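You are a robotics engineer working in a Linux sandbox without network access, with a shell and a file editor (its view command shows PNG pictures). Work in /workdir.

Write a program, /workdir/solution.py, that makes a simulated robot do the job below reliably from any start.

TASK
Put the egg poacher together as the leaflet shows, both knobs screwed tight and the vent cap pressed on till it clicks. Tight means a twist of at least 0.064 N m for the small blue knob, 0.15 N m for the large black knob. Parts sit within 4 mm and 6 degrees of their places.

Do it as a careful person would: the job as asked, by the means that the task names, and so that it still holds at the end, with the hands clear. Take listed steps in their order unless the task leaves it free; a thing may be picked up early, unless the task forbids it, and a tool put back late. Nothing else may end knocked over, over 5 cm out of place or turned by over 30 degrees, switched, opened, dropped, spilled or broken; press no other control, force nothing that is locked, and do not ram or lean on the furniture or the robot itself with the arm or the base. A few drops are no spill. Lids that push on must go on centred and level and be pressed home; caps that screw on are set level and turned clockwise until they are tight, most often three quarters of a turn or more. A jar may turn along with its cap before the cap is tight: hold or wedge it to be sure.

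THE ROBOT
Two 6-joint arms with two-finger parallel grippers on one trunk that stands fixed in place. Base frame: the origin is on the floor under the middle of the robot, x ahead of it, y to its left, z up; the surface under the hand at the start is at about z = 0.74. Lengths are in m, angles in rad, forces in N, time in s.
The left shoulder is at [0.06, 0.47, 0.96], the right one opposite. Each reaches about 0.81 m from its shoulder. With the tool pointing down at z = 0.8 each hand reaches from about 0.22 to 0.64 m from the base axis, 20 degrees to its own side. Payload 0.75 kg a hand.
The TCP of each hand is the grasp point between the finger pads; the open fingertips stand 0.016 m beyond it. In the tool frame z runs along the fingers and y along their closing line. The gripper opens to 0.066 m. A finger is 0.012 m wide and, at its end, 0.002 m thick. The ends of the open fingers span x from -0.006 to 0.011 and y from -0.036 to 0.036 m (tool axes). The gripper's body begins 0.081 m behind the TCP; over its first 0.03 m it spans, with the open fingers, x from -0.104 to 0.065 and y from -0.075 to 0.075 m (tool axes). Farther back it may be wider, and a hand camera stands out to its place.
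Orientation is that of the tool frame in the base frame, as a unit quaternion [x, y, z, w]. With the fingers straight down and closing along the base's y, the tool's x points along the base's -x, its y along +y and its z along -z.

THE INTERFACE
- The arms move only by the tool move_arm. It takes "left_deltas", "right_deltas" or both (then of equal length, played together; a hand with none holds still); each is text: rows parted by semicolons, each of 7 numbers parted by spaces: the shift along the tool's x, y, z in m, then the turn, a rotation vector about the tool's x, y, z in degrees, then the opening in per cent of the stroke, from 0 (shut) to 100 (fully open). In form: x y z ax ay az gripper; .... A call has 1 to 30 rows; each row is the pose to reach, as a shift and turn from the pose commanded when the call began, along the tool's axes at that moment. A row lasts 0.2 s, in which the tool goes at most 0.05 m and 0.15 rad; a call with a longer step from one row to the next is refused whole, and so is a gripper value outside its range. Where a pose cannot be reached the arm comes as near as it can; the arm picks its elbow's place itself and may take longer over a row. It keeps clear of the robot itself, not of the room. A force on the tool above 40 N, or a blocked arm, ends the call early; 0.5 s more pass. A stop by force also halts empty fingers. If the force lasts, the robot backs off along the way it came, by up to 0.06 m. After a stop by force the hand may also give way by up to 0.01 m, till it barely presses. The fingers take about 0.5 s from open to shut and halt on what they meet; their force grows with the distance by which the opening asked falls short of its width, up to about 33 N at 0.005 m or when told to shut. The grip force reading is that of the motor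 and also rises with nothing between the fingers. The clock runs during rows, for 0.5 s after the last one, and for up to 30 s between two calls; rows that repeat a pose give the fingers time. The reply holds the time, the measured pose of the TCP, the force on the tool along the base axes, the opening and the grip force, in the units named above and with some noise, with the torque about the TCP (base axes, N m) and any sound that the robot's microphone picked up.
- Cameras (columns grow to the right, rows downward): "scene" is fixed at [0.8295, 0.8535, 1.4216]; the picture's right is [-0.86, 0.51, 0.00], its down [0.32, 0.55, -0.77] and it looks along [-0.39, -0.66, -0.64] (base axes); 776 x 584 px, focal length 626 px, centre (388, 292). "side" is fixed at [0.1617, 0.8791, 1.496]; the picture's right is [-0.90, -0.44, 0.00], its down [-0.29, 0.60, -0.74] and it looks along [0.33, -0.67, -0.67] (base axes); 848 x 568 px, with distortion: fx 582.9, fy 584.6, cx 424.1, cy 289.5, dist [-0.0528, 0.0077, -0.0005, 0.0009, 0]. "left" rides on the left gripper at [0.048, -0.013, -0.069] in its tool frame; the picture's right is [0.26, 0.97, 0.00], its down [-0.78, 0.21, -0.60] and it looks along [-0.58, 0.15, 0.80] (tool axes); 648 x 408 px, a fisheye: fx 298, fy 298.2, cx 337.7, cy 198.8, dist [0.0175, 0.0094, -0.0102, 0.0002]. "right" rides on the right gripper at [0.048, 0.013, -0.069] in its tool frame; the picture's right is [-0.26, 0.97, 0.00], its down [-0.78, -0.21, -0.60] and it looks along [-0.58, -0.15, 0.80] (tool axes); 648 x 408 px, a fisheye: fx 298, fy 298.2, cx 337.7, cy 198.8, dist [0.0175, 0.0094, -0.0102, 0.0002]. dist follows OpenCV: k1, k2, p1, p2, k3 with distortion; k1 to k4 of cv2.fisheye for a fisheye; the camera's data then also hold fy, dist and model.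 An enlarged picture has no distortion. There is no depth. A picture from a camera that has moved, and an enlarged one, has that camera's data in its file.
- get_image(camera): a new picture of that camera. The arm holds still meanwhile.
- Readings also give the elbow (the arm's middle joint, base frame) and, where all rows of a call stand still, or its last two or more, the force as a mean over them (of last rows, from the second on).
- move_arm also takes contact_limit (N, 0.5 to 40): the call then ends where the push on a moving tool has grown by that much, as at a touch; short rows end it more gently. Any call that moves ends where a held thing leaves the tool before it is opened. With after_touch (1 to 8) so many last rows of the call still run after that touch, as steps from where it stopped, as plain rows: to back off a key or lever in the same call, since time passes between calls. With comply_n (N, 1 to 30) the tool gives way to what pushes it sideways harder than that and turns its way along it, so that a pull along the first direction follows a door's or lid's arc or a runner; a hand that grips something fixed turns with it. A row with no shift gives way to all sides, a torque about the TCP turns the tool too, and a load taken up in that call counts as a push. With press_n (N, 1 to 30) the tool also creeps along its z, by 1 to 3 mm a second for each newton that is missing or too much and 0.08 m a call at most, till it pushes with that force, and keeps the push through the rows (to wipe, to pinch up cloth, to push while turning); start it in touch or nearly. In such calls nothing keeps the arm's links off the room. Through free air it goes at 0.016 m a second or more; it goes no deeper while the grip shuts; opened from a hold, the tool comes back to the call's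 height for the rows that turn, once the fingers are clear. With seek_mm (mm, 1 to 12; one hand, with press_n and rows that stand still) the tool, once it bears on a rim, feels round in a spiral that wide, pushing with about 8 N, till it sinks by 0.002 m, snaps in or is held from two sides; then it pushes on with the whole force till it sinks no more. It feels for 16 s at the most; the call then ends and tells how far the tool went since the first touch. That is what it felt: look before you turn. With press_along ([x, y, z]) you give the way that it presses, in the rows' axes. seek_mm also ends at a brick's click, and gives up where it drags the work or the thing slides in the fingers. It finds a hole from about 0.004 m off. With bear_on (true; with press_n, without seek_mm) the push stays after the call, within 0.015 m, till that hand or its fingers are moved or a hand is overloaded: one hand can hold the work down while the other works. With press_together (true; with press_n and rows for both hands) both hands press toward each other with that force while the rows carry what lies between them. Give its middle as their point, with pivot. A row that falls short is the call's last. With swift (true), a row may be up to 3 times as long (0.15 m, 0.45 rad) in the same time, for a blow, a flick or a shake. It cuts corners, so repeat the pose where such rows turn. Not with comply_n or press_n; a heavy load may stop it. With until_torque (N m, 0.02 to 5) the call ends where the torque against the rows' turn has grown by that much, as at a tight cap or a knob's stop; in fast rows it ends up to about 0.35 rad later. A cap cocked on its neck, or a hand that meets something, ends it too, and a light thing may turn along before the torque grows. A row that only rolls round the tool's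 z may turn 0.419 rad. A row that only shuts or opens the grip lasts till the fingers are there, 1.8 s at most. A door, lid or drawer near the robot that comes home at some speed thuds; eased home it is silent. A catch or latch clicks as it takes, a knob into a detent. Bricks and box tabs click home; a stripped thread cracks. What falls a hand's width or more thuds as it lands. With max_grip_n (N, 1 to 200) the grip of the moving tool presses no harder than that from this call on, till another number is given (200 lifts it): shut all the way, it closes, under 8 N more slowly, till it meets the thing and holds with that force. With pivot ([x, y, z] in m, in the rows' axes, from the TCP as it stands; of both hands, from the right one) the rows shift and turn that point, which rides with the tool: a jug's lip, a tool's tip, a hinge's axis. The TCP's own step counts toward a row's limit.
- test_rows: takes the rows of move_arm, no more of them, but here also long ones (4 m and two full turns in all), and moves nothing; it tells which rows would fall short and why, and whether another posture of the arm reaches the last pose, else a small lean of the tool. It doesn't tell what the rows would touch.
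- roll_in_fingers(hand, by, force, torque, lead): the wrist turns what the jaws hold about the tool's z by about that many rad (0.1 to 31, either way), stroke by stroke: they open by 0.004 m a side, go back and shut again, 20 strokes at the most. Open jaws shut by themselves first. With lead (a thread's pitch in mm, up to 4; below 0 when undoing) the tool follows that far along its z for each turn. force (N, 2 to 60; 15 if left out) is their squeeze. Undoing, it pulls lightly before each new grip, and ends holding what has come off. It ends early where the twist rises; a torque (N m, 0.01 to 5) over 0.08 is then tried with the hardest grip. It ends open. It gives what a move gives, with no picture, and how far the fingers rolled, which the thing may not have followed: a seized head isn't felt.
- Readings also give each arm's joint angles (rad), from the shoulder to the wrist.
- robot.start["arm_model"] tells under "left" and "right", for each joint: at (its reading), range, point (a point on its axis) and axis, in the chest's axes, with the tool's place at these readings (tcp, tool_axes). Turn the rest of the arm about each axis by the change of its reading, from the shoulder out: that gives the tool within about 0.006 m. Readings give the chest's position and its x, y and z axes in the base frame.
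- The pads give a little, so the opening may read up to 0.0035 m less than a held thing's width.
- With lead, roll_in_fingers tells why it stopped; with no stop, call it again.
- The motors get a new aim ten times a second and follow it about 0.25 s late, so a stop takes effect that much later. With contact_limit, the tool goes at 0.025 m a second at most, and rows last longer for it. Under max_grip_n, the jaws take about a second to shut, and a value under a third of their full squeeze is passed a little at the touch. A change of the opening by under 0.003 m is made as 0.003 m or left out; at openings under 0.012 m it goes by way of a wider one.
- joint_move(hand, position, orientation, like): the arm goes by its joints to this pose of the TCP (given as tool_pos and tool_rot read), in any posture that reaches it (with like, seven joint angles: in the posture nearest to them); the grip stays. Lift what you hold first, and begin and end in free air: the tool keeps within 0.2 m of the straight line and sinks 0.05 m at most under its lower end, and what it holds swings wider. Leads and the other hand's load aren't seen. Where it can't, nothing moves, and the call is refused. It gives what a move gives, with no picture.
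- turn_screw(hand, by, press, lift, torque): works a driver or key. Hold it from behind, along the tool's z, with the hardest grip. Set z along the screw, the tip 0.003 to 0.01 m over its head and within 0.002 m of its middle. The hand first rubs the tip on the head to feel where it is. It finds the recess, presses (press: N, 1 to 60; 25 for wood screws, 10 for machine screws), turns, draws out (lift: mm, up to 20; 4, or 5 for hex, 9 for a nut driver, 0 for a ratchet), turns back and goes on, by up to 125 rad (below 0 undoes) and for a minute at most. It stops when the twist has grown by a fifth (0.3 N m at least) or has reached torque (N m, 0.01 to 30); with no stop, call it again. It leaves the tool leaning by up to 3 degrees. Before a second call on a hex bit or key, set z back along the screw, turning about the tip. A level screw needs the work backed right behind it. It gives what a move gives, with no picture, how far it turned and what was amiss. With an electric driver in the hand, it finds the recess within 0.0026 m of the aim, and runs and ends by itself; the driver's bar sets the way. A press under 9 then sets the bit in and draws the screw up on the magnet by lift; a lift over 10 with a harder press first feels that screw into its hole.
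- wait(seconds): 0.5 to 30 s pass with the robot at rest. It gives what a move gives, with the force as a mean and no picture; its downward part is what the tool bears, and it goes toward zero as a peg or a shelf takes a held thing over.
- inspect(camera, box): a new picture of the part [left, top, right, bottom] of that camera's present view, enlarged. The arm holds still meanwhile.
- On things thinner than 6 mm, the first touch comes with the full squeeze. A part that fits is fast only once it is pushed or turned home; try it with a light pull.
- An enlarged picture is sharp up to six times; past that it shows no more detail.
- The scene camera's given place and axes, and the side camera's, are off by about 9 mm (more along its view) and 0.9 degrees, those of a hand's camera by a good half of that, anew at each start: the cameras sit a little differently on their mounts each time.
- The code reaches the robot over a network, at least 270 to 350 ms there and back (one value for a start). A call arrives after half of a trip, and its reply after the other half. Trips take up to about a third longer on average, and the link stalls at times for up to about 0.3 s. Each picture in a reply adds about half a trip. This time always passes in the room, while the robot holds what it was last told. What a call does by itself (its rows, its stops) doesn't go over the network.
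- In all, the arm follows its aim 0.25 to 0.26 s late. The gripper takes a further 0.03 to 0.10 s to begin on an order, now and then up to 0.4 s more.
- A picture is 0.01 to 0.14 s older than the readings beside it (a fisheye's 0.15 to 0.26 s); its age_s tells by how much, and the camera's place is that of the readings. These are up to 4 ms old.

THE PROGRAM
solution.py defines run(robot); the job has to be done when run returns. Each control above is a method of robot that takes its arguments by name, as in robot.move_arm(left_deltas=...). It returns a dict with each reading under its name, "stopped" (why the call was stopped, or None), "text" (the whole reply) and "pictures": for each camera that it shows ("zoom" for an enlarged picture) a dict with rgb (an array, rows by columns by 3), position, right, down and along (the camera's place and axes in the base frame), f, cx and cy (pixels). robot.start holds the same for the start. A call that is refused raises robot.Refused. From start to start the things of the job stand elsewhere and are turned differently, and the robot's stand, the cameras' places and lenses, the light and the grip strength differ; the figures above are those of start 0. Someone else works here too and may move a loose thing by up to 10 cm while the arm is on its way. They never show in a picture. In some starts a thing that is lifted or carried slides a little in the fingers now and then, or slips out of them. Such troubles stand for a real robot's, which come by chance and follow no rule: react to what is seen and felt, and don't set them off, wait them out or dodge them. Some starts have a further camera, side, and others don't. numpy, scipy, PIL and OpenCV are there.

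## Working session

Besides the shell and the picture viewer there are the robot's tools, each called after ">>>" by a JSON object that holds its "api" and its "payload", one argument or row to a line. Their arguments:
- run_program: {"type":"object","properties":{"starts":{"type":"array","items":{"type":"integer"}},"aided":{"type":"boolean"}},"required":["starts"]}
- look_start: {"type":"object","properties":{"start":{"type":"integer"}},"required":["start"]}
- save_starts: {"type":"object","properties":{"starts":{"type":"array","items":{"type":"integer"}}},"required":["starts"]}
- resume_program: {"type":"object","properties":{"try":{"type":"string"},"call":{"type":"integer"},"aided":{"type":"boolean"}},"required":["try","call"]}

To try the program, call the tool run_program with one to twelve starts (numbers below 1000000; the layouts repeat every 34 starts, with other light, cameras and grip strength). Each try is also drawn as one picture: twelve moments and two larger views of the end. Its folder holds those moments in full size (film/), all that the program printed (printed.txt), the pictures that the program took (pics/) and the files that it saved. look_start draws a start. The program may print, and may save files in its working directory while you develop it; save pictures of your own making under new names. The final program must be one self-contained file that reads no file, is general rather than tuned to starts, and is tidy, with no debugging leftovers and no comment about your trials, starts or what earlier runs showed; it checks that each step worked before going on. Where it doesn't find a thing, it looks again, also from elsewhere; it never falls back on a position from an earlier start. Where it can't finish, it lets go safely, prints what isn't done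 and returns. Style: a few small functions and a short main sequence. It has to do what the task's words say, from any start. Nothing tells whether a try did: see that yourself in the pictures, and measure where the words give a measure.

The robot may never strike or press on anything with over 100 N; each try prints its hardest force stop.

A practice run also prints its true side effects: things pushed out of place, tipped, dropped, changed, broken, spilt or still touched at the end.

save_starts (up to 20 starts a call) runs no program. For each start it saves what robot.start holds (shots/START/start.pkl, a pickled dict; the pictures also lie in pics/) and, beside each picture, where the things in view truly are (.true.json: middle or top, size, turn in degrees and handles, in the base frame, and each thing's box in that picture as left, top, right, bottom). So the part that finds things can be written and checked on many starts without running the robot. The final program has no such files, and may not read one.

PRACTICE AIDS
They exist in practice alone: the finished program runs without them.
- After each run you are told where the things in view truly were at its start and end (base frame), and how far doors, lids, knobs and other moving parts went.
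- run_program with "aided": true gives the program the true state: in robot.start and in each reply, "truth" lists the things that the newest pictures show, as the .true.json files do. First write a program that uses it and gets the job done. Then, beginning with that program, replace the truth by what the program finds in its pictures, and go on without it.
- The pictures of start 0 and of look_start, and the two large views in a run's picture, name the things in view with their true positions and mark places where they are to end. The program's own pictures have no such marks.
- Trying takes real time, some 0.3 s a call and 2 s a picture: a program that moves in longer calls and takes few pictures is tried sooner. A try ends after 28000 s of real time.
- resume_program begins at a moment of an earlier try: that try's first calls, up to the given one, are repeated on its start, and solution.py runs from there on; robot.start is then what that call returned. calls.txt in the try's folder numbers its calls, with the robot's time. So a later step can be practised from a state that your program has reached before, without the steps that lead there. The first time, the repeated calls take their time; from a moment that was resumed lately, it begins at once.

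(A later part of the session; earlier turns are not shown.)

```bash
cd /workdir; cat src/c_arm.py src/d_bench.py
```

```text
# ---------------------------------------------------------------- arms

JOINTS = [0, 1, 3, 4, 5, 6]
ROLL = 2.85
STIFFNESS = np.array([250, 250, 250, 100, 145, 25])
HOLD = np.array([0, -15, -4, 0, 0, 0]) * 1e-3  # the command's lead over the joints at the start and after a stop
ERROR_SIZE = np.array([15, 25, 35, 50, 50, 40, 0.7, 0.3, 0.5, 6, 6, 6, 2, 2, 3]) * 1e-3


class Arm:
    """One arm with its hand camera.

    `error` holds what the readings don't tell: six joint offsets, the camera's
    offset on its mount and a shift of the base. Poses are true poses throughout.
    """

    def __init__(self, robot, name):
        self.robot, self.name, start = robot, name, robot.start
        model, picture = start["arm_model"][name], start["pictures"][name]
        self.zero, self.limits = np.array(model["at"])[JOINTS], np.array(model["range"])[JOINTS]
        self.pivots = np.array(model["point"])[JOINTS] + start["chest position"]
        self.axes = np.array(model["axis"])[JOINTS]
        self.axes /= norm(self.axes)[:, None]
        self.shoulder = self.pivots[1]
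        self.rest = frame(np.add(model["tcp"], start["chest position"]), rot(rotvec(np.transpose(model["tool_axes"]))))
        self.stated_mount = self.mount = inverse(self.rest) @ camera_pose(picture)
        self.q, self.command, self.sag = self.zero.copy(), self.zero + HOLD, np.zeros(6)
        self.reading, self.asked, self.heard = start, STROKE, ""
        self.load, self.held = None, np.eye(4)
        self.clockwise = np.eye(6)[5] * np.sign(self.axes[5] @ self.rest[:3, 2])
        self.white = table_colour(picture["rgb"])
        self.error, self.sightings, self.landmarks, self.mount_match = np.zeros(15), [], {}, 0
        at_tool = np.c_[self.chain(self.q)[1][:3], np.zeros((3, 9))] / (6 * MM)
        self.prior = np.diag(ERROR_SIZE ** -2.0) + at_tool.T @ at_tool
        self.error_spread = np.linalg.inv(self.prior)
        self.calibrate_mount(picture)

    def read(self, key):
        return np.array(self.reading[f"{self.name}_{key}"])

    # -- kinematics

    def chain(self, q):
        """The tool pose and its Jacobian at these joint angles."""
        motion, axes, pivots = np.eye(4), [], []
        for axis, pivot, angle in zip(self.axes, self.pivots, q - self.zero):
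            axes.append(motion[:3, :3] @ axis)
            pivots.append(apply(motion, pivot))
            turn = rot(axis * angle)
            motion = motion @ frame(pivot - turn @ pivot, turn)
        pose = motion @ self.rest
        return pose, np.hstack([np.cross(axes, pose[:3, 3] - pivots), axes]).T

    def true_chain(self, q):
        pose, jacobian = self.chain(q + self.error[:6])
        pose[:3, 3] += self.error[12:]
        return pose, jacobian

    @property
    def tool(self):
        return self.true_chain(self.q)[0]

    def reach(self, q):
        return norm(self.chain(q)[0][:2, 3] - self.shoulder[:2])

    def play(self, q):
        """How far each joint's command can go to and fro before friction lets the joint follow."""
        return np.array([4, 82 * self.reach(q), 16, 5, 8, 8]) * 1e-3

    def holding(self, q):
        """The command that bears the arm's weight at these joint angles, in the middle of the play."""
        return q + np.array([0, -40 * self.reach(q), -8, 0, 0, 0]) * 1e-3 + self.sag

    def solve(self, goal, q=None, spare=0.2):
        """Joint angles for a tool pose, or None where it is out of reach with so much bend to spare."""
        if norm(backed(goal, 0.2)[:3, 3] - self.shoulder) > 0.62:
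            return None
        if q is None:
            swing = -bearing(goal[:3, 3] - self.shoulder)
            q = np.array([swing, 0.7, 1.3, 0, 1.1, wrap(swing + bearing(-goal[:3, 0]))])
        for _ in range(20):
            pose, jacobian = self.true_chain(q)
            miss = twist_between(pose, goal)
            if abs(miss).max() < 1e-5:
                q = np.r_[q[:5], np.clip(wrap(q[5]), -3, 3)]
                inside = (q > self.limits[:, 0] + 0.03) & (q < self.limits[:, 1] - 0.03)
                return q if inside.all() and q[2] > 0.1 + spare and q[4] > 0.05 + spare / 2 else None
            step = np.linalg.solve(jacobian.T @ jacobian + 1e-7 * np.eye(6), jacobian.T @ miss)
            q = q + step * min(1, 0.4 / abs(step).max())
        return None

    def solve_all(self, goals):
        """Joint angles for all these poses, or None unless there is room for corrections at each."""
        joints = []
        for goal in goals:
            joints.append(self.solve(goal))
            if joints[-1] is None or abs(joints[-1][5]) > ROLL:
                return None
        return np.array(joints)

    def must_solve(self, goal, q=None):
        q = self.solve(goal, q, spare=0)
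        if q is None:
            raise Failure(f"a pose is out of the {self.name} arm's reach")
        return q

    def leaning(self, point, yaw, lean):
        """The tool pose at a point: camera looking toward `yaw`, fingers leaning away from the shoulder."""
        across = np.cross(heading(bearing(point - self.shoulder)), UP)
        return frame(point, rot(across * lean) @ rot(yaw * UP) @ DOWN)

    def reaching(self, point, yaw):
        """The most upright reachable pose at a point."""
        for lean in np.arange(0, 55, 3) * DEG:
            pose = self.leaning(point, yaw, lean)
            if self.solve(pose) is not None:
                return pose
        raise Failure(f"a place is out of the {self.name} arm's reach")

    # -- motion

    def send(self, commands, opening=None, **options):
        """Play joint commands as rows and take in the reply."""
        self.asked = self.asked if opening is None else opening
        origin = inverse(self.chain(self.command)[0])
        poses = [origin @ self.chain(command)[0] for command in commands]
        rows = [np.r_[pose[:3, 3], rotvec(pose[:3, :3]) / DEG, 100 * self.asked / STROKE] for pose in poses]
        steps = np.array([twist_between(a, b) for a, b in zip([np.eye(4)] + poses, poses)])
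        if norm(steps[:, :3]).max() > 0.048 or norm(steps[:, 3:]).max() > 0.145:
            options["swift"] = True
        options[f"{self.name}_deltas"] = ";".join(" ".join(f"{value:.5f}" for value in row) for row in rows)
        try:
            reply = self.robot.move_arm(**options)
        except self.robot.Refused as refusal:
            raise Failure(f"a move was refused ({refusal})") from refusal
        self.command = commands[-1].copy()
        self.take_in(reply)

    def take_in(self, reply):
        self.reading, self.heard = reply, self.heard + reply.get("heard", "")
        q = self.read("joint angles")[JOINTS]
        pose, jacobian = self.chain(q)
        gain = np.linalg.solve(jacobian[:3] @ jacobian[:3].T + 0.03 * np.eye(3), jacobian[:3]).T
        self.q = q + gain @ (self.read("tool_pos") - pose[:3, 3])
        if reply["stopped"] or "out of reach" in reply["text"]:
            self.command = self.q + HOLD

    def follow(self, path, opening=None, learn=0.03):
        """Run a joint path, leading each joint by its play; correct the sag by up to `learn` from the result."""
        for first in range(0, len(path), 30):
            rows = path[first:first + 30]
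            half, before, commands = self.play(rows[-1]) / 2, self.q, []
            lead = np.clip(self.command - self.holding(self.q), -half, half)
            for previous, q in zip([self.q] + rows, rows):
                lead = np.where(abs(q - previous) > 3e-4, np.sign(q - previous) * half, lead)
                commands.append(self.holding(q) + lead)
            self.send(commands, opening)
            if self.reading["stopped"]:
                raise Failure(f"the {self.name} arm was stopped: {self.reading['stopped']}")
            lag = self.command - self.holding(self.q)
            sliding = (abs(self.q - before) > 2e-3) & (abs(lead) >= half)
            self.sag = self.sag + np.clip(lag - np.where(sliding, lead, np.clip(lag, -half, half)), -learn, learn)

    def move(self, *goals, opening=None, speed=1.0):
        """Go through these tool poses in straight lines, more gently with a load."""
        shift, turn = np.multiply((0.032, 0.09) if self.load else (0.045, 0.25), speed)
        path = [self.q]
        for goal in goals:
            start, end = path[-1], self.must_solve(goal)
            origin, jacobian = self.true_chain(start)
            swing = max(abs(end - start).max(), norm(jacobian[3:] @ (end - start)))
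            size = max(norm(goal[:3, 3] - origin[:3, 3]) / shift, swing / turn)
            for t in np.linspace(0, 1, int(size + 2.5) + 1)[1:]:
                share = t * t * (2.5 - 1.5 * t) if size > 2 else t * (2 - t)
                q = start + share * (end - start)
                on_line = frame(origin[:3, 3] + share * (goal[:3, 3] - origin[:3, 3]), self.true_chain(q)[0][:3, :3])
                exact = self.solve(on_line, q)
                path.append(q if exact is None else exact)
        self.follow(path[1:], opening)

    def raised(self, pose, height):
        """The pose lifted to this height, and drawn in toward the shoulder if need be."""
        pose = lifted(pose, max(0, height - pose[2, 3]))
        inward = -heading(bearing(pose[:3, 3] - self.shoulder))
        for distance in np.cumsum(np.arange(30)) * MM:
            drawn = frame(pose[:3, 3] + distance * inward, pose[:3, :3])
            if self.solve(drawn) is not None:
                return drawn
        return pose

    def travel(self, goal, height=TABLE + 0.17, opening=None):
        """Go to a pose by way of a safe height."""
        far = norm(goal[:2, 3] - self.tool[:2, 3]) > 0.01
        ends = [self.raised(pose, height) for pose in (self.tool, goal) if far and pose[2, 3] < height - 0.01]
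        self.move(*ends, goal, opening=opening)

    def trim(self, goal, learn=0.005):
        """A short, exact move that leaves elbow and forearm still where they are nearly right."""
        q = self.must_solve(goal, self.q)
        still = [j for j in (2, 3) if abs(q[j] - self.q[j]) < 0.016]
        q[still] = self.q[still]
        pose, jacobian = self.true_chain(q)
        q[[0, 1, 4, 5]] += np.linalg.solve(jacobian[[0, 1, 2, 5]][:, [0, 1, 4, 5]], twist_between(pose, goal)[[0, 1, 2, 5]])
        self.follow([self.q + share * (q - self.q) for share in (0.6, 0.9, 1, 1)], learn=learn)

    def settle(self, goal, tolerance=MM):
        """Trim until the tool is there. If it doesn't get there, what holds it back is not taken for sag."""
        sag = self.sag
        for _ in range(4):
            miss = twist_between(self.tool, goal)
            if norm(miss[:3] * [1, 1, 0.5]) < tolerance and norm(miss[3:]) < 1.5 * DEG:
                return
            (self.trim if norm(miss[:3]) < 0.04 and norm(miss[3:]) < 8 * DEG else self.move)(goal)
        self.sag = (sag + self.sag) / 2

    def grip(self, opening):
        self.send([self.command], opening)
        return float(self.read("opening"))

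    def glide(self, change, rows, **options):
        """Change the joint command evenly; True if it ran without a stop."""
        self.send([self.command + change * share for share in np.linspace(0, 1, rows + 1)[1:]], **options)
        return not self.reading["stopped"]

    def roll(self, angle, **options):
        """Turn the hand clockwise by this angle, or as far as it goes; True if it ran without a stop."""
        now = self.q @ self.clockwise
        return self.glide(self.clockwise * (np.clip(now + angle, -ROLL, ROLL) - now), 30, **options)

    def bear(self, newtons):
        """Make the soft arm press straight down with about this force; with none, its joints rest where they are."""
        push = self.true_chain(self.q)[1][2] * -newtons / STIFFNESS
        push[1] += np.sign(push[1]) * self.play(self.q)[1] / 2
        self.glide(self.holding(self.q) + push - self.command, 2 + int(newtons / 5))

    def stir(self, middle, width):
        """Feel round in a widening spiral about this shift, by waist and wrist alone, and end in its middle."""
        spiral = heading(np.linspace(0, 7 * np.pi, 30))[:, :2] * np.r_[0, np.linspace(0.4, 1, 27), 0.3, 0][:, None] * width
        changes = np.zeros((30, 6))
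        changes[:, [0, 4]] = np.linalg.solve(self.true_chain(self.q)[1][:2, [0, 4]], (middle + spiral).T).T
        self.send(self.command + changes + np.sign(np.diff(changes, axis=0, prepend=0)) * self.play(self.q) / 2)

    # -- camera and calibration

    def camera(self, q):
        """The true camera pose and its Jacobian with respect to `error`."""
        tool, jacobian = self.true_chain(q)
        pose = tool @ nudged(np.eye(4), self.error[6:12]) @ self.mount
        at_tool = np.hstack([jacobian, np.kron(np.eye(2), tool[:3, :3]), np.eye(6, 3)])
        return pose, shift_matrix(pose[:3, 3] - tool[:3, 3]) @ at_tool

    def look(self):
        picture = self.robot.get_image(camera=self.name)["pictures"][self.name]
        if self.mount_match < 0.7 and not self.load:
            self.calibrate_mount(picture)
        return self.view_of(picture)

    def view_of(self, picture):
        pose, jacobian = self.chain(self.q)
        self.q = self.q + np.linalg.solve(jacobian, twist_between(pose, camera_pose(picture) @ inverse(self.stated_mount)))
        view = View(picture, self.white)
        view.q, view.opening = self.q, float(self.read("opening"))
        self.place_view(view)
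        for side in (-1, 1):
            corners = [finger_corners(view.opening, side, length) for length in (*np.arange(0, 0.09, 0.01), 0.11)]
            view.hide(apply(self.tool, np.vstack(corners)), 3)
        return view

    def place_view(self, view):
        view.camera, jacobian = self.camera(view.q)
        view.spread = jacobian @ self.error_spread @ jacobian.T + np.diag([MM] * 3 + [0.004] * 3) ** 2

    def calibrate_mount(self, picture):
        """Find the camera's true place on the hand from the fingers' silhouette."""
        guess = inverse(self.stated_mount)
        shift = shift_matrix(guess[:3, 3])
        spread = shift @ np.diag([3.5 * MM, 3.5 * MM, 7 * MM, 0.008, 0.008, 0.008]) ** 2 @ shift.T
        edges = finger_edges(float(self.read("opening")))
        fit = fit_edges(View(picture, self.white), lambda _: edges, guess, spread, 45)
        if fit.match > self.mount_match:
            self.mount, self.mount_match = inverse(fit.pose), fit.match

    def note(self, view, fit, landmark, height):
        """Keep the sighting of a level part at a known height."""
        spread = fit.spread[:5, :5] * 4 + np.diag([1.2 * MM, 1.2 * MM, 0.8 * MM, 0.004, 0.004]) ** 2
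        self.sightings.append((view.q, inverse(view.camera) @ fit.pose, np.linalg.inv(spread), landmark, height))

    def calibrate(self):
        """Estimate `error` anew from all the sightings."""
        places = {}
        for _ in range(6):
            terms = []
            for q, seen, weight, mark, z in self.sightings:
                camera, jacobian = self.camera(q)
                pose = camera @ seen
                miss = np.r_[pose[:3, 3] - [*places.setdefault(mark, pose[:2, 3]), z], np.cross(UP, pose[:3, 2])[:2]]
                terms.append((mark, miss, (shift_matrix(pose[:3, 3] - camera[:3, 3]) @ jacobian)[:5], weight))
            marks = list(places)
            normal = np.eye(15 + 2 * len(marks))
            normal[:15, :15] = self.prior
            pull = np.r_[-self.prior @ self.error, np.zeros(2 * len(marks))]
            for mark, miss, jacobian, weight in terms:
                full = np.c_[jacobian, -np.kron([other == mark for other in marks], np.eye(5, 2))]
                weight = weight / (1 + miss @ weight @ miss / 15)
                normal += full.T @ weight @ full
                pull -= full.T @ weight @ miss
            step = np.linalg.solve(normal, pull)
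            self.error = self.error + step[:15]
            places = {mark: places[mark] + shift for mark, shift in zip(marks, step[15:].reshape(-1, 2))}
        self.error_spread, self.landmarks = np.linalg.inv(normal)[:15, :15], places


def camera_pose(picture):
    return frame(picture["position"], rot(rotvec(np.transpose([picture[key] for key in ("right", "down", "along")]))))


def table_colour(rgb):
    colours = cv2.blur(rgb, (5, 5))[::4, ::4].reshape(-1, 3).astype(np.float32) + 1
    warmth = np.log(colours[:, 0] / colours[:, 2])
    bluish = (warmth < np.percentile(warmth, 25)) & (colours[:, 1] > 60)
    near = abs(warmth - np.median(warmth[bluish]) - 0.02) < 0.07
    return np.median(colours[near & (colours[:, 1] > 60)], 0)


# ---------------------------------------------------------------- the things on the table

SURVEY = ((0.33, 0.36, 0), (0.28, 0.10, 0), (0.44, 0.15, -20), (0.50, 0.30, -70),
          (0.54, 0.30, 20), (0.45, 0.35, 90), (0.52, 0.50, 20))
PARKING = (0.33, 0.45, 0)


@dataclass(eq=False)
class Thing:
    """A part as last seen. `moves` counts its moves, for it is a landmark only while it stays put."""
    part: Part
    pose: np.ndarray
    level: float = TABLE
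    votes: np.ndarray = 0.0
    moves: int = 0
    fitted: bool = False

    @property
    def xy(self):
        return self.pose[:2, 3]

    @property
    def yaw(self):
        return bearing(self.pose[:, 0])

    @property
    def top(self):
        return self.level + self.part.height * MM

    @property
    def aloft(self):
        return self.level > TABLE + 0.01

    @property
    def landmark(self):
        return self.part.name, self.moves

    @property
    def footprint(self):
        """Upright cylinders (x, y, radius, top) that enclose it."""
        handle = [[*apply(self.pose, np.array([r * MM, 0, 0]))[:2], 0.016, self.top] for r in range(115, 240, 15)]
        return np.array([[*self.xy, self.part.radius, self.top]] + handle * (self.part is PAN))

    def moved_to(self, xy, level, yaw):
        """Expect it at a new place, and turned about like this."""
        self.pose, self.level, self.moves = upright(xy, level, yaw), level, self.moves + 1
        self.votes = 0.02 * np.cos(YAWS - yaw) ** 15 - 0.25 * (abs(wrap(YAWS - yaw)) > 30 * DEG)

    def vote(self, view):
        """Let a view have its say on which way the thing is turned."""
        if self.part.period:
            nearness = min(1, 0.25 / norm(self.pose[:3, 3] - view.camera[:3, 3]))
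            self.votes = self.votes + yaw_votes(view, self.part, self.pose[:3, 3]) * nearness ** 2
            if self.votes.max() > 0.06:
                self.pose = upright(self.xy, self.pose[2, 3], elected(self.votes))

    def update(self, view, fit):
        self.pose = upright(fit.xy, fit.pose[2, 3], self.yaw)
        self.vote(view)
        if self.part is CARRIER and abs(wrap(fit.yaw - self.yaw, CARRIER.period)) < 3 * DEG:
            self.pose = upright(fit.xy, fit.pose[2, 3], fit.yaw)


def gap(cylinders, others):
    """The least free distance between two sets of footprints."""
    return (norm(cylinders[:, None, :2] - others[:, :2]) - cylinders[:, 2:3] - others[:, 2]).min()


def swept(cylinders, shift):
    """The footprints that these pass through on a straight shift."""
    return np.vstack([cylinders + np.r_[share * shift, 0, 0] for share in np.linspace(0, 1, 21)])


class Bench:
    """Both arms and all the parts. `busy` is the arm over the table, `witness` the one that last saw the pan."""

    def __init__(self, robot):
        self.left, self.right = self.arms = Arm(robot, "left"), Arm(robot, "right")
        self.things, self.busy, self.witness = [], None, None
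        self.places, self.room, self.reserved = np.zeros((0, 2)), np.zeros(0), np.zeros((0, 4))

    def __getitem__(self, part):
        return next(thing for thing in self.things if thing.part is part)

    @property
    def stack(self):
        return [thing for thing in self.things if thing.fitted]

    def footprints(self, *spared):
        return np.vstack([thing.footprint for thing in self.things if thing not in spared])

    def use(self, arm):
        """Park the other arm, so that this one has the table to itself."""
        if self.busy not in (None, arm):
            self.busy.travel(overlook(self.busy, *PARKING), opening=STROKE)
        self.busy = arm
        return arm


def overlook(arm, x, y, yaw):
    side = np.sign(arm.shoulder[1])
    return frame([x, side * y, TABLE + 0.26], rot(side * yaw * DEG * UP) @ rot([0, 10 * DEG, 0]) @ DOWN)


def sweep(bench, arm, turn):
    """Pictures of this arm's half of the table."""
    views = []
    for x, y, yaw in SURVEY:
        bench.use(arm).travel(overlook(arm, x, y, yaw + turn), opening=STROKE)
        views.append(arm.look())
    return views


def calibrate_on(arm, views):
    for _ in range(2):
        arm.sightings = []
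        for view in views:
            for part, fit in find_large(view).items():
                arm.note(view, fit, (part.name, 0), TABLE)
        arm.calibrate()
        for view in views:
            arm.place_view(view)


def identify(views, parts, known=()):
    """Things for these parts, at the places that most views agree on and that nothing else claims."""
    claims, things = [], []
    for part in set(parts):
        seen = [(view, fit) for view in views for fit in find(view, part)]
        for _, first in seen:
            near = [(view, fit) for view, fit in seen if norm(fit.xy - first.xy) < 0.025]
            claims.append((sum(fit.quality for _, fit in near), part, near))
    for _, part, near in sorted(claims, key=lambda claim: -claim[0]):
        thing = Thing(part, np.eye(4))
        for view, fit in sorted(near, key=lambda pair: pair[1].quality):
            thing.update(view, fit)
        wanted = sum(other.part is part for other in things) < parts.count(part)
        if wanted and all(gap(thing.footprint[:1], other.footprint) > -0.02 for other in (*known, *things)):
            things.append(thing)
    return things


def map_table(views, things):
    """Places on the table and how far each lies from its edge or from anything unknown."""
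    grid = np.stack(np.broadcast_arrays(*np.ix_(*(np.arange(*span, 0.01) for span in AREA.T)), TABLE), -1)
    table = sum(bare_table(view, grid) for view in views) > 0
    for x, y, radius, _ in np.vstack([thing.footprint for thing in things]):
        table |= norm(grid[..., :2] - [x, y]) < radius + 0.02
    table = cv2.morphologyEx(np.pad(table.astype(np.uint8), 3), cv2.MORPH_CLOSE, np.ones((3, 3)))
    room = cv2.distanceTransform(table, cv2.DIST_L2, 5)[3:-3, 3:-3] * 0.01
    return grid[..., :2].reshape(-1, 2), room.ravel()


def survey(bench):
    """Calibrate both arms and find every part, looking from new stations until none is missing."""
    parts = [part for part in LARGE + SMALL for _ in range(part.count)]
    views = {arm: [] for arm in bench.arms}
    for turn in (0, 30, -30):
        for arm in bench.arms:
            views[arm] += sweep(bench, arm, turn)
            calibrate_on(arm, views[arm])
        bench.things = identify(sum(views.values(), []), parts)
        if len(bench.things) == len(parts):
            bench.places, bench.room = map_table(sum(views.values(), []), bench.things)
            return
    raise Failure("not all the parts are in sight")


def sight(bench, arm, thing, view, slack):
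    """Update a thing from a view in which it stands within `slack` of where it was; False if it doesn't show."""
    part = thing.part
    if slack < 0.01:
        fits = [fit_part(view, part, upright(thing.xy, thing.level, thing.yaw), slack)]
        fits = [fit for fit in fits if fit.match > 0.2 and fit.shown > 0.15]
    else:
        alike = [other.xy for other in bench.things if norm(other.xy - thing.xy) > 0.02
                 and (other.part.colour is part.colour or {part, other.part} <= set(LARGE))]
        box = thing.xy + np.array([[-slack], [slack]])
        fits = find(view, part, box, thing.level, bare=not (thing.fitted or thing.aloft))
        fits = [fit for fit in fits if all(norm(fit.xy - xy) > max(part.radius, 0.025) for xy in alike)]
    if not fits:
        return False
    fit = max(fits, key=lambda fit: fit.match - norm(fit.xy - thing.xy))
    if norm(fit.xy - thing.xy) > 0.02:
        thing.moved_to(fit.xy, thing.level, thing.yaw)
    if part in LARGE and fit.match > 0.4 and not (part is LID and thing.aloft):
        seen = inverse(view.camera) @ fit.pose
        arm.note(view, fit, thing.landmark, thing.level)
        arm.calibrate()
        arm.place_view(view)
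        fit.pose = view.camera @ seen
    thing.update(view, fit)
    return True


def must_see(bench, arm, thing, view, slack):
    yaw = thing.yaw
    seen = sight(bench, arm, thing, view, slack)
    if not seen or (thing.part in (PAN, CUP) and abs(wrap(thing.yaw - yaw)) > 25 * DEG):
        raise Failure(f"the {thing.part.name} is not as it was")


def shift_stack(bench, shift, spared=None):
    for thing in bench.stack:
        if thing is not spared:
            thing.pose = frame(thing.pose[:3, 3] + np.r_[shift, 0], thing.pose[:3, :3])


def sight_stack(bench, arm, view, slack):
    """Update all that is fitted from the topmost of pan, lid and collar; False if that doesn't show."""
    mark = next(bench[part] for part in (COLLAR, LID, PAN) if bench[part].fitted)
    for thing in bench.stack:
        if thing.part in SMALL and thing.top > mark.top:
            view.hide_part(thing.part, thing.pose)
    before, lid = mark.xy, bench[LID]
    if not sight(bench, arm, mark, view, slack):
        return False
    shift_stack(bench, mark.xy - before, spared=mark)
    if mark.part is COLLAR:
        lid.pose = upright(mark.xy, mark.pose[2, 3] - mark.level + lid.level, lid.yaw)
    bench.witness = arm
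    return True


def inspect_stack(bench, arm, turn=0):
    """Find the pan anew from above, looking along its handle or swung round by `turn` degrees."""
    pan = bench[PAN]
    yaw = pan.yaw + turn * DEG
    point = np.r_[pan.xy, TABLE + 0.23] - 0.05 * heading(yaw)
    bench.use(arm).travel(arm.raised(arm.reaching(point, yaw), 0), TABLE + 0.21, STROKE)
    view = arm.look()
    if not (sight_stack(bench, arm, view, 6 * MM) or sight_stack(bench, arm, view, 0.13)):
        raise Failure("the pan is not where it was")
    if bench[LID].fitted:
        pan.vote(view)
    return view


def look_at(bench, arm, thing, turn):
    """A view of a thing from above, with the camera swung round it by `turn` degrees."""
    yaw = bearing(thing.pose[:3, 3] - arm.shoulder) + turn * DEG
    point = np.r_[thing.xy, thing.level + (0.17 if thing.part in LARGE else 0.13)] - 0.02 * heading(yaw)
    bench.use(arm).travel(arm.raised(arm.leaning(point, yaw, 0), 0), max(point[2], TABLE + 0.17), STROKE)
    return arm.look()


def search(bench, thing):
    """Find a loose thing anew: from three sides near where it was, then all over the table."""
    arm = min(bench.arms, key=lambda arm: norm(thing.xy - arm.shoulder[:2]))
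    if sum(sight(bench, arm, thing, look_at(bench, arm, thing, turn), 0.13) for turn in (0, 70, -70)):
        return
    views = [view for arm in bench.arms for view in sweep(bench, arm, 15)]
    found = identify(views, [thing.part], [other for other in bench.things if other is not thing])
    if not found:
        raise Failure(f"the {thing.part.name} is nowhere in sight")
    thing.moved_to(found[0].xy, TABLE, found[0].yaw)
```

```bash
cd /workdir; cat src/e_handling.py src/f_task.py src/g_run.py
```

```text
# ---------------------------------------------------------------- handling

GRIPS = {  # part: height of the grip, width between the pads (mm), pads' offset from the roll axis
    CARRIER: (9, 16, 3), LID: (52.5, 14, 3), CUP: (42, 4, 3), COLLAR: (6, 50, 3),
    BLUE_KNOB: (12, 24, 0), BLACK_KNOB: (19, 36, 0), CAP: (9, 18, 2)}
PAD = 10.8 * MM
BODY = np.array([[x, y, -81] for x in (-30, 30) for y in (-75, -40, 40, 75)]
                + [[x, y, z] for x, z in ((-104, -81), (-65, -81), (65, -62), (40, -62)) for y in (-30, 0, 30)]) * MM


def gape(part):
    return min(STROKE, (GRIPS[part][1] + 20) * MM)


def pinches(thing, outward, by_rim):
    """Points at which the pads can meet on a thing, each with the direction of the squeeze."""
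    origin, height = thing.pose[:3, 3], GRIPS[thing.part][0] * MM
    if by_rim:
        sides = [heading(outward + turn) for turn in np.arange(135, 226, 15) * DEG]
        return [(origin + (30.5 * side + 23 * UP) * MM, side * np.cos(15 * DEG) - UP * np.sin(15 * DEG))
                for side in sides if side @ thing.pose[:3, 0] < 0.6]
    if thing.part is CUP:
        return [(origin + 31.5 * MM * thing.pose[:3, 0] + height * UP, thing.pose[:3, 0])]
    return [(origin + height * UP, heading(outward + turn)) for turn in np.arange(0, 180, 15) * DEG]


def grips(arm, thing, lean, by_rim):
    """Tool poses whose fingers lean outward by this angle, each with the pose that the squeeze gives the thing.

    Only a cup may be tipped by the squeeze, and only away from the table.
    """
    for point, squeeze in pinches(thing, bearing(thing.xy - arm.shoulder[:2]), by_rim):
        for side in (-1, 1):
            tool = arm.leaning(point + 4 * MM * np.sin(lean) * UP, bearing(squeeze) - side * np.pi / 2, lean)
            tip = np.cross(squeeze, side * tool[:3, 1])
            squeezed = frame(point, rot(tip)) @ frame(-point) @ thing.pose
            if norm(tip) < 3 * DEG or (thing.part is CUP and squeezed[2, 3] > thing.pose[2, 3] - 2 * MM):
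                yield tool @ frame([-GRIPS[thing.part][2] * MM, 0, -PAD]), squeezed


def clearance(bench, tool, thing):
    """How far the open hand stays from the furniture and from the things other than this one."""
    fingers = [finger_corners(gape(thing.part), side, length) for side in (-1, 1) for length in np.arange(0, 0.08, 0.015)]
    points = apply(tool, np.vstack(fingers + [BODY]))
    x, y, radius, top = bench.footprints(thing).T
    beside = norm(points[:, None, :2] - np.c_[x, y]) - radius
    body = points[-len(BODY):]
    leaflet = 0.72 + 0.3 * (body[:, 2] - TABLE) - body[:, 0] + np.maximum(0, abs(body[:, 1] - 0.2) - 0.33)
    platform = np.maximum(points[:, 0] - 0.195, points[:, 2] - TABLE - 0.05)
    return min(np.maximum(beside, points[:, 2:] - top).min(), body[:, 2].min() - TABLE, leaflet.min(), platform.min())


def reaches(arm, tool):
    """Joint angles at a tool pose if the arm also has room to come and go there, else None."""
    joints = arm.solve_all([tool, backed(tool, 0.03), lifted(tool, 0.01)])
    return None if joints is None or joints[:, 4].min() < 0.17 or abs(joints[:, 3]).max() > 1 else joints[0]


def best_grip(bench, arms, thing, most_lean, suits=None, by_rim=False):
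    """The most upright clear grip that reaches a thing and suits its seat, or None.

    A grip is an arm, its tool's pose in the thing's frame and the held thing's pose in the tool's.
    """
    for lean in np.arange(0, most_lean + 1, 4) * DEG:
        for arm in arms:
            options = []
            for tool, squeezed in grips(arm, thing, lean, by_rim):
                q = reaches(arm, tool)
                free = 0 if q is None else 1 if thing.aloft else clearance(bench, tool, thing)
                if free > 6 * MM:
                    merit = min(free, 0.02) / 0.01 - abs(q[5]) - abs(q[3]) + min(q[2], 0.7)
                    options.append((merit, inverse(thing.pose) @ tool, inverse(tool) @ squeezed))
            for _, grip, held in sorted(options, key=lambda option: -option[0]):
                if suits is None or suits(arm, held):
                    return arm, grip, held
    return None


def pick(bench, thing, choose):
    """Steer the fingers round a thing and lift it a little. choose(arms) gives an arm and a grip."""
    part, choice = thing.part, choose(bench.arms)
    if choice is None:
        raise Failure(f"no grip reaches the {part.name}")
    arm, grip, _ = choice
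    above = arm.raised(backed(thing.pose @ grip, 0.05), thing.level + (0.17 if part in LARGE else 0.13))
    bench.use(arm).travel(above, opening=STROKE)
    must_see(bench, arm, thing, arm.look(), 6 * MM if thing.aloft else 0.03)
    choice = choose([arm])
    if choice is None:
        raise Failure(f"the {part.name} is out of reach now")
    _, grip, held = choice
    arm.travel(arm.raised(backed(thing.pose @ grip, 0.045), 0), above[2, 3])
    must_see(bench, arm, thing, arm.look(), 5 * MM)
    arm.move(backed(thing.pose @ grip, 0.02), opening=gape(part))
    sight(bench, arm, thing, arm.look(), 2 * MM)
    arm.trim(backed(thing.pose @ grip, 0.008))
    arm.settle(thing.pose @ grip)
    arm.load, arm.held = thing, inverse(arm.tool) @ thing.pose @ grip @ held
    arm.held[1, 3] = held[1, 3]
    close_on(arm, part)
    clear = arm.raised(lifted(arm.tool, 0.02), 0)
    for _ in range(3):
        if arm.tool[2, 3] < clear[2, 3] - 8 * MM:
            arm.move(clear)
    measure_load(arm, arm.look())
    return arm


def check_grip(arm, part):
    if arm.read("opening") < (GRIPS[part][1] * 0.8 - 2) * MM:
        raise Failure(f"the {part.name} is not in the hand")


def close_on(arm, part):
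    arm.grip(0)
    check_grip(arm, part)


def measure_load(arm, view):
    """Measure anew how the load lies in the hand, allowing for a slide, and blank it out of the view."""
    part, guess = arm.load.part, arm.tool @ arm.held
    check_grip(arm, part)
    pads = apply(arm.tool, PAD * UP)
    to_part = shift_matrix(guess[:3, 3] - pads) @ np.kron(np.eye(2), arm.tool[:3, :3])
    sizes = [2.5 * MM, 0.8 * MM, 2.5 * MM] + ([0.01, 0.01, 0.03] if part is LID else [0.03, 0.12, 0.05])
    spread = to_part @ np.diag(sizes) ** 2 @ to_part.T
    fits = [fit_edges(view, lambda pose: outline(part, view, pose), guess, spread * k * k, 18 * k, part.rough * MM)
            for k in (1, 2, 3)]
    fit = max(zip(fits, (1, 0.85, 0.75)), key=lambda pair: pair[0].match * pair[1])[0]
    if fit.match > 0.3 and part is not LID:
        arm.held = inverse(arm.tool) @ fit.pose
    view.hide_part(part, arm.tool @ arm.held)
    return view


def holding_at(arm, pose):
    """The tool pose that puts the load at this pose."""
    return pose @ inverse(arm.held)


def carry(bench, arm, pose):
    """Take the load to a pose, just high enough to clear what lies on the way."""
    now, part = arm.tool @ arm.held, arm.load.part
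    way = swept(np.array([[*now[:2, 3], max(part.radius, 0.04), 0]]), (pose - now)[:2, 3])
    tops = [cylinder[3] for cylinder in bench.footprints(arm.load) if gap(way, cylinder[None]) < 0.02]
    arm.travel(arm.raised(holding_at(arm, pose), 0), max(tops + [TABLE]) + 0.035 + arm.tool[2, 3] - now[2, 3])


def off(arm, pose):
    """How far the load is from this pose."""
    return (arm.tool @ arm.held - pose)[:3, 3]


def descend(arm, pose):
    """Lower the load in short steps until it is at this pose or rests on something."""
    height = off(arm, pose)[2]
    while height > -2 * MM and off(arm, pose)[2] < height + 5.5 * MM:
        height = max(height - 4 * MM, -2.5 * MM)
        arm.trim(holding_at(arm, lifted(pose, height)), learn=0)


def release(arm):
    """Take the strain out of the arm, so that it doesn't spring, and open: a little from a cup, wide from the rest."""
    width = arm.read("opening")
    arm.bear(2)
    arm.grip(min(STROKE, width + (11 if width < 8 * MM else 26) * MM))


def withdraw(arm):
    arm.move(arm.raised(backed(arm.tool, 0.025), 0), arm.raised(backed(arm.tool, 0.05), 0))


def let_go(arm, level):
    """Leave the load where it rests."""
    pose = arm.tool @ arm.held
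    arm.load.moved_to(pose[:2, 3], level, bearing(pose[:, 0]))
    release(arm)
    arm.load = None
    withdraw(arm)


def free_place(bench, arm):
    """The nearest clear place on the table where the load can be set down and taken again upright."""
    thing, places = arm.load, bench.places
    others = np.vstack([bench.footprints(thing), bench.reserved])
    free = np.minimum(bench.room, (norm(places[:, None] - others[:, :2]) - others[:, 2]).min(1)) - thing.part.radius
    reach = norm(places - arm.shoulder[:2]) + 0.03 * (thing.part is CUP)
    cost = norm(places - thing.xy) + 4 * np.maximum(0, 0.04 - free) + 6 * np.maximum(0, reach - 0.55)
    fingers = holding_at(arm, upright((0, 0), 0))[:3, 2]
    lean = np.arccos(min(1, -fingers[2]))
    usable = (free > 0.012) & (reach > max(0.3, 0.17 + 0.62 * lean)) & (reach < 0.74)
    for xy in places[usable][np.argsort(cost[usable])][:300]:
        for outward in (bearing(thing.xy - arm.shoulder[:2]) - thing.yaw, bearing(fingers)):
            pose = upright(xy, TABLE, bearing(xy - arm.shoulder[:2]) - outward)
            tool = holding_at(arm, pose)
            if clearance(bench, tool, thing) > 0.012 and reaches(arm, tool) is not None:
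                return pose
    return upright(thing.xy, thing.level, thing.yaw)


def put_down(bench, arm):
    pose = free_place(bench, arm)
    carry(bench, arm, lifted(pose, 0.025))
    measure_load(arm, arm.look())
    arm.settle(arm.raised(holding_at(arm, lifted(pose, 0.008)), 0), 3 * MM)
    descend(arm, upright((arm.tool @ arm.held)[:2, 3], pose[2, 3], bearing(pose[:, 0])))
    let_go(arm, pose[2, 3])


def set_aside(bench, thing):
    """Move a thing to a free place within upright reach, with a leaning hand if it lies far off."""
    def choose(arms):
        return (best_grip(bench, arms, thing, 32)
                or best_grip(bench, arms, thing, 56, by_rim=thing.part is CUP))

    put_down(bench, pick(bench, thing, choose))


# ---------------------------------------------------------------- the pan

WORK = np.array([0.32, 0.03])


def hook(arm, centre, pull):
    """The tool pose with open fingers against the inside of the pan's wall, on the side of the pull."""
    tip = np.r_[centre + 80 * MM * pull, TABLE + 0.036]
    pose = arm.reaching(tip + 0.016 * UP, bearing(-pull))
    return frame(tip - 0.016 * pose[:3, 2], pose[:3, :3])


def in_the_way(bench, pan):
    """The things that the pan would run into on its way to the work place."""
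    bench.reserved = swept(pan.footprint, WORK - pan.xy)
    blocking = []
    for thing in bench.things:
        own = pan.footprint[:1 if thing.part is LID else None]
        closest = gap(thing.footprint, swept(own, WORK - pan.xy))
        if thing is not pan and closest < min(0.012, gap(thing.footprint, own) - 0.003):
            blocking.append(thing)
    return sorted(blocking, key=lambda thing: thing.part.radius)


def drag_pan(bench, pan):
    """Hook the fingers into the pan and draw it to the work place."""
    pull = (WORK - pan.xy) / norm(WORK - pan.xy)
    arm = min(bench.arms, key=lambda arm: max(norm(xy + 0.08 * pull - arm.shoulder[:2]) for xy in (pan.xy, WORK)))
    bench.use(arm).travel(arm.raised(hook(arm, pan.xy, pull), TABLE + 0.19), opening=STROKE)
    must_see(bench, arm, pan, arm.look(), 0.03)
    pull = (WORK - pan.xy) / norm(WORK - pan.xy)
    start = hook(arm, pan.xy - 0.012 * pull, pull)
    arm.move(arm.raised(lifted(start, 0.045), 0), start, opening=0.03)
    arm.move(hook(arm, WORK - min(0.01, norm(WORK - pan.xy)) * pull, pull), speed=0.3)
    arm.trim(hook(arm, WORK, pull), learn=0)
    end = hook(arm, WORK - 0.012 * pull, pull)
    arm.move(end, arm.raised(end, TABLE + 0.08))
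    arm.move(arm.raised(end, TABLE + 0.19), opening=STROKE)
    pan.moved_to(WORK, TABLE, pan.yaw)
    must_see(bench, arm, pan, arm.look(), 0.06)


def bring_pan(bench, pan):
    """Clear the way and bring the pan to where both hands can work upright."""
    for _ in range(4):
        if norm(WORK - pan.xy) < 8 * MM:
            pan.fitted = True
            return
        for thing in in_the_way(bench, pan):
            persist(bench, thing, set_aside)
        drag_pan(bench, pan)
    raise Failure("the pan doesn't come to the work place")


# ---------------------------------------------------------------- assembly

SEATS = {  # part: what it sits on, its foot's distance from that one's axis and its height on it, its way in (mm)
    CARRIER: (PAN, 0, 46, 16), BLUE_KNOB: (CARRIER, 0, 14.5, 8), CUP: (CARRIER, 56, -23.5, 26),
    LID: (PAN, 0, 56, 6), COLLAR: (LID, 0, 46, 16), BLACK_KNOB: (LID, 0, 54, 8), CAP: (VENT, 0, 48.5, 8)}
TWISTS = {BLUE_KNOB: 0.064, BLACK_KNOB: 0.15}
MOST_LEAN = {CUP: 32, BLUE_KNOB: 0, BLACK_KNOB: 0}
TRIES = 5


def seats(bench, part):
    """The poses that the part may end in."""
    base, radius, height, _ = SEATS[part]
    if part is CUP:
        poses = [upright(heading(turn) * radius * MM, height * MM, turn) for turn in np.arange(45, 360, 90) * DEG]
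    else:
        poses = [upright((0, 0), height * MM, turn) for turn in np.arange(0, 6.28, part.period or 10 * DEG)]
    taken = [thing.xy for thing in bench.stack if thing.part is part]
    return [pose for pose in bench[base].pose @ np.array(poses) if all(norm(xy - pose[:2, 3]) > 0.03 for xy in taken)]


def tipped(arm, pose, lean):
    """A pose leaning a little toward the shoulder, which lengthens the arm's reach."""
    return nudged(pose, np.r_[0, 0, 0, np.cross(heading(bearing(pose[:3, 3] - arm.shoulder)), UP) * lean])


def awkwardness(bench, arm, part, seat, tool, roll):
    """Cups fill the left side first, the cap keeps the lid's middle in view and knobs need room to turn."""
    if part is CUP:
        return -norm(seat[:2, 3] - bench.right.shoulder[:2])
    if part is CAP:
        return -tool[:3, 0] @ bench[VENT].pose[:3, 0]
    return abs(roll + ROLL) if part in TWISTS else abs(roll)


def best_seat(bench, arm, part, held):
    """The seat that suits a part held like this best; None if none is in reach."""
    options = []
    for seat in seats(bench, part):
        for lean in np.array([0, 3, 6] if part is CUP else [0]) * DEG:
            pose = tipped(arm, seat, lean)
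            tool = pose @ inverse(held)
            joints = arm.solve_all([tool, lifted(tool, (SEATS[part][3] + 5) * MM)])
            if joints is not None and tool[2, 2] < -np.cos(24 * DEG):
                options.append((awkwardness(bench, arm, part, seat, tool, joints[0] @ arm.clockwise), len(options), pose))
                break
    return min(options)[2] if options else None


def fetch(bench, thing):
    """Take a thing in a grip that also reaches its seat; first bring it nearer if there is no such grip."""
    def choose(arms):
        return best_grip(bench, arms, thing, MOST_LEAN.get(thing.part, 20),
                         lambda arm, held: best_seat(bench, arm, thing.part, held) is not None)

    for _ in range(4):
        choice = choose(bench.arms)
        if choice:
            break
        set_aside(bench, thing)
    if choice and thing.part in LARGE:
        for turn in (90, 0):
            inspect_stack(bench, choice[0], turn)
    elif choice and choice[0] is not bench.witness:
        inspect_stack(bench, choice[0])
    return pick(bench, thing, choose)


def sight_base(bench, arm, part, view):
    """Update what a part sits on, and with it all that is fitted; False if none of it shows."""
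    base = bench[SEATS[part][0]]
    seen = sight_stack(bench, arm, view, 3 * MM)
    if base.part is not PAN:
        base.vote(view)
    if base.part in (CARRIER, VENT):
        seen |= sight(bench, arm, base, view, 2 * MM)
    return seen


def seat_of_load(bench, arm):
    seat = best_seat(bench, arm, arm.load.part, arm.held)
    if seat is None:
        raise Failure(f"the seat of the {arm.load.part.name} is out of reach")
    return seat


def offer(bench, arm):
    """Hold the load just above the way in to its seat, steered by the camera; returns the seat's pose."""
    part = arm.load.part
    base, way_in = bench[SEATS[part][0]], SEATS[part][3] * MM
    seen = part in LARGE
    if seen:
        shift_stack(bench, arm.landmarks.get(base.landmark, base.xy) - base.xy)
    carry(bench, arm, lifted(seat_of_load(bench, arm), way_in + 0.025))
    for height in (0.009, 0.004):
        view = measure_load(arm, arm.look())
        seen |= part in SMALL and sight_base(bench, arm, part, view)
        seat = seat_of_load(bench, arm)
        arm.settle(holding_at(arm, lifted(seat, way_in + height)), 0.7 * MM)
    if not seen:
        raise Failure(f"the {base.part.name} doesn't show")
    return seat


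def sink(arm, newtons):
    """Bear down until the hand sinks no more."""
    for _ in range(5):
        before = arm.tool[2, 3]
        arm.bear(newtons)
        if arm.tool[2, 3] > before - 1.5 * MM:
            return


def feel_in(arm, seat, width):
    """Bear lightly on the load and feel round its seat for the way in."""
    sink(arm, 4)
    arm.stir(-off(arm, seat)[:2], width)
    sink(arm, 4)


def lower(bench, arm, seat):
    """Lower the load into its seat, feeling round where it catches or might; True if it is down."""
    part = arm.load.part
    descend(arm, seat)
    for attempt, width in enumerate([3.5] if part is CAP else [4, 6, 8]):
        unsure = part in (LID, CAP) and not attempt
        if unsure or off(arm, seat)[2] > (0 if part is LID and attempt < 2 else 3 * MM):
            feel_in(arm, seat, width * MM)
    return off(arm, seat)[2] < 3.3 * MM or "snap" in arm.heard


def start_thread(bench, arm, seat):
    """Set a knob on its stud and give it a first turn; True if it has caught, else it is turned back."""
    part = arm.load.part
    descend(arm, lifted(seat, 6 * MM))
    feel_in(arm, seat, 3.5 * MM)
    arm.bear(10)
    before = arm.q @ arm.clockwise
    arm.roll(2 * ROLL, until_torque=0.1)
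    arm.bear(2)
    sight_base(bench, arm, part, measure_load(arm, arm.look()))
    caught = norm(off(arm, bench[SEATS[part][0]].pose)[:2]) < 4.5 * MM
    if not caught:
        arm.roll(before - arm.q @ arm.clockwise - 0.1)
    return caught


def set_in(bench, arm):
    """Bring the load into its seat, offering it anew where it misses; returns the seat's pose."""
    part, arm.heard = arm.load.part, ""
    for _ in range(3):
        seat = offer(bench, arm)
        if (start_thread if part in TWISTS else lower)(bench, arm, seat):
            return seat
    raise Failure(f"the {part.name} doesn't go in")


def check_seated(bench, arm, thing):
    """Look from above whether a thing sits in its place."""
    part = thing.part
    arm.move(arm.raised(arm.tool, max(thing.level + 0.11, TABLE + 0.2)), opening=STROKE)
    view = arm.look()
    must_see(bench, arm, thing, view, 3 * MM)
    view.hide_part(part, thing.pose)
    sight_base(bench, arm, part, view)
    if min(norm(seat[:2, 3] - thing.xy) for seat in seats(bench, part)) > 8 * MM:
        raise Failure(f"the {part.name} doesn't sit in its place")


def stirred_up(bench):
    for thing in bench.stack:
        thing.moved_to(thing.xy, thing.level, thing.yaw)


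def install(bench, thing):
    arm = fetch(bench, thing)
    set_in(bench, arm)
    base, _, height, _ = SEATS[thing.part]
    flats = bearing(arm.tool[:, 0])
    let_go(arm, bench[base].level + height * MM)
    stirred_up(bench)
    if thing.part in TWISTS:
        thing.moved_to(bench[base].xy, thing.level, flats)
    else:
        check_seated(bench, arm, thing)
    thing.fitted = True


# ---------------------------------------------------------------- the knobs and the cap

def knob_grip(arm, knob, way=1):
    """The upright tool pose on a knob's flats with the most room to turn this way; None if there is none."""
    height = knob.level + (GRIPS[knob.part][0] + 1) * MM + PAD
    tools = [upright(knob.xy, height, knob.yaw + turn) @ frame(0, DOWN) for turn in np.arange(0, 360, 90) * DEG]
    tools = [tool for tool in tools if arm.solve_all([tool]) is not None]
    return min(tools, key=lambda tool: way * arm.solve(tool) @ arm.clockwise, default=None)


def approach_knob(bench, knob, way=1):
    """Bring an open hand over a knob on its stud."""
    arm = next((arm for arm in (bench.busy, *bench.arms) if knob_grip(arm, knob) is not None), None)
    if arm is None:
        raise Failure(f"the {knob.part.name} is out of reach")
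    if arm is not bench.witness:
        inspect_stack(bench, arm)
    bench.use(arm).travel(arm.raised(lifted(knob_grip(arm, knob, way), 0.045), 0), opening=STROKE)
    base = bench[SEATS[knob.part][0]]
    if not sight_base(bench, arm, knob.part, arm.look()):
        raise Failure(f"the {base.part.name} doesn't show")
    knob.moved_to(base.xy, knob.level, knob.yaw)
    return arm


def turn_knob(bench, knob, angle, newtons, **options):
    """Take a knob, turn it clockwise while bearing on it, and open again; True if nothing stopped it."""
    arm = bench.busy
    tool = knob_grip(arm, knob, np.sign(angle))
    if tool is None:
        raise Failure(f"the {knob.part.name} is out of reach")
    arm.move(tool)
    arm.settle(tool, 1.5 * MM)
    close_on(arm, knob.part)
    arm.bear(newtons)
    free = arm.roll(angle, **options)
    release(arm)
    shift_stack(bench, arm.tool[:2, 3] - knob.xy)
    knob.moved_to(knob.xy, knob.level, bearing(arm.tool[:, 0]))
    return free


def tighten(bench, knob):
    """Turn a knob slowly, bearing on it so that the work doesn't turn along; True if it is tight."""
    return not turn_knob(bench, knob, 1.2, 20, until_torque=TWISTS[knob.part] + 0.17)


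def screw_tight(bench, knob):
    arm = approach_knob(bench, knob)
    for _ in range(16):
        if not turn_knob(bench, knob, 2 * ROLL, 12, until_torque=0.07) and tighten(bench, knob):
            withdraw(arm)
            return
    raise Failure(f"the {knob.part.name} doesn't get tight")


def skew(bench, knob):
    """How far the part under a knob is turned from the pan's handle."""
    base = bench[SEATS[knob.part][0]]
    stirred_up(bench)
    base.votes = 0.0
    for turn in (30, -30):
        sight_base(bench, bench.busy, knob.part, inspect_stack(bench, bench.busy, turn))
    return wrap(base.yaw - bench[PAN].yaw, base.part.period)


def fasten(bench, knob):
    """Screw a knob tight; then, with its weight taken off, turn the part under it until it lines up with the handle."""
    screw_tight(bench, knob)
    for _ in range(4):
        angle = skew(bench, knob)
        if abs(angle) < 3 * DEG:
            return
        arm = approach_knob(bench, knob, np.sign(angle))
        turn_knob(bench, knob, angle, -4)
        if not tighten(bench, knob):
            raise Failure(f"the {knob.part.name} has come loose")
        withdraw(arm)
    raise Failure(f"the {SEATS[knob.part][0].name} doesn't line up with the handle")


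def fingertips_on(arm, cap):
    """The tool pose with the shut fingertips on the middle of the cap's top."""
    top = cap.pose[:3, 3] + CAP.height * MM * UP
    axes = arm.reaching(top + 0.016 * UP, bearing(-arm.tool[:, 0]))[:3, :3]
    return frame(top, axes) @ frame(-finger_corners(0, 1, 0)[:2].mean(0))


def press_home(bench, cap):
    """Unless the cap has snapped on already, press on its top ever harder until it does."""
    arm = bench.busy
    if "snap" in arm.heard:
        return
    for height in (0.05, 0.02):
        arm.travel(arm.raised(lifted(fingertips_on(arm, cap), height), 0), opening=STROKE)
        must_see(bench, arm, cap, arm.look(), 3 * MM)
    arm.grip(0)
    arm.settle(lifted(fingertips_on(arm, cap), 4 * MM))
    arm.trim(fingertips_on(arm, cap), learn=0)
    for newtons in range(5, 50, 5):
        if "snap" not in arm.heard:
            sink(arm, newtons)
    arm.bear(0)
    withdraw(arm)
    if "snap" not in arm.heard:
        raise Failure("the vent cap doesn't click")


# ---------------------------------------------------------------- the job

def free_hand(bench):
    """Set down what the busy hand still holds and raise the open hand."""
    arm = bench.busy
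    if arm.load and arm.read("opening") > 1.5 * MM:
        put_down(bench, arm)
    elif arm.asked == 0:
        release(arm)
    arm.load = None
    arm.move(arm.raised(arm.tool, TABLE + 0.2))


def persist(bench, thing, step):
    """Try a step on a thing several times; after a failure free the hand and find the thing anew."""
    for attempt in range(TRIES):
        try:
            if attempt:
                free_hand(bench)
                bench.witness = None
                inspect_stack(bench, bench.busy) if thing.fitted else search(bench, thing)
            return step(bench, thing)
        except Failure as trouble:
            print(f"Trying again, as {trouble}.")
    raise Failure(f"the {thing.part.name} could not be handled")


def in_order(bench, parts):
    return [thing for part in parts
            for thing in sorted(bench.things, key=lambda thing: norm(thing.xy - bench.left.shoulder[:2])) if thing.part is part]


def assemble(bench, thing):
    if thing.part is CAP:
        lid = bench[LID]
        bench.things.append(Thing(VENT, lid.pose @ frame([56 * MM, 0, 0]), lid.level, fitted=True))
    persist(bench, thing, install)
    if thing.part in TWISTS:
        persist(bench, thing, fasten)
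    elif thing.part is CAP:
        persist(bench, thing, press_home)


def run(robot):
    bench = Bench(robot)
    try:
        survey(bench)
        persist(bench, bench[PAN], bring_pan)
        for thing in in_order(bench, SEATS):
            assemble(bench, thing)
        print("The egg poacher is put together.")
    except Failure as trouble:
        missing = [thing.part.name for thing in bench.things if not thing.fitted]
        print(f"Not done, as {trouble}. Not fitted: {', '.join(missing) or 'nothing'}.")
    try:
        free_hand(bench)
        bench.use(None)
    except Failure as trouble:
        print(f"The hand is not clear, as {trouble}.")
```

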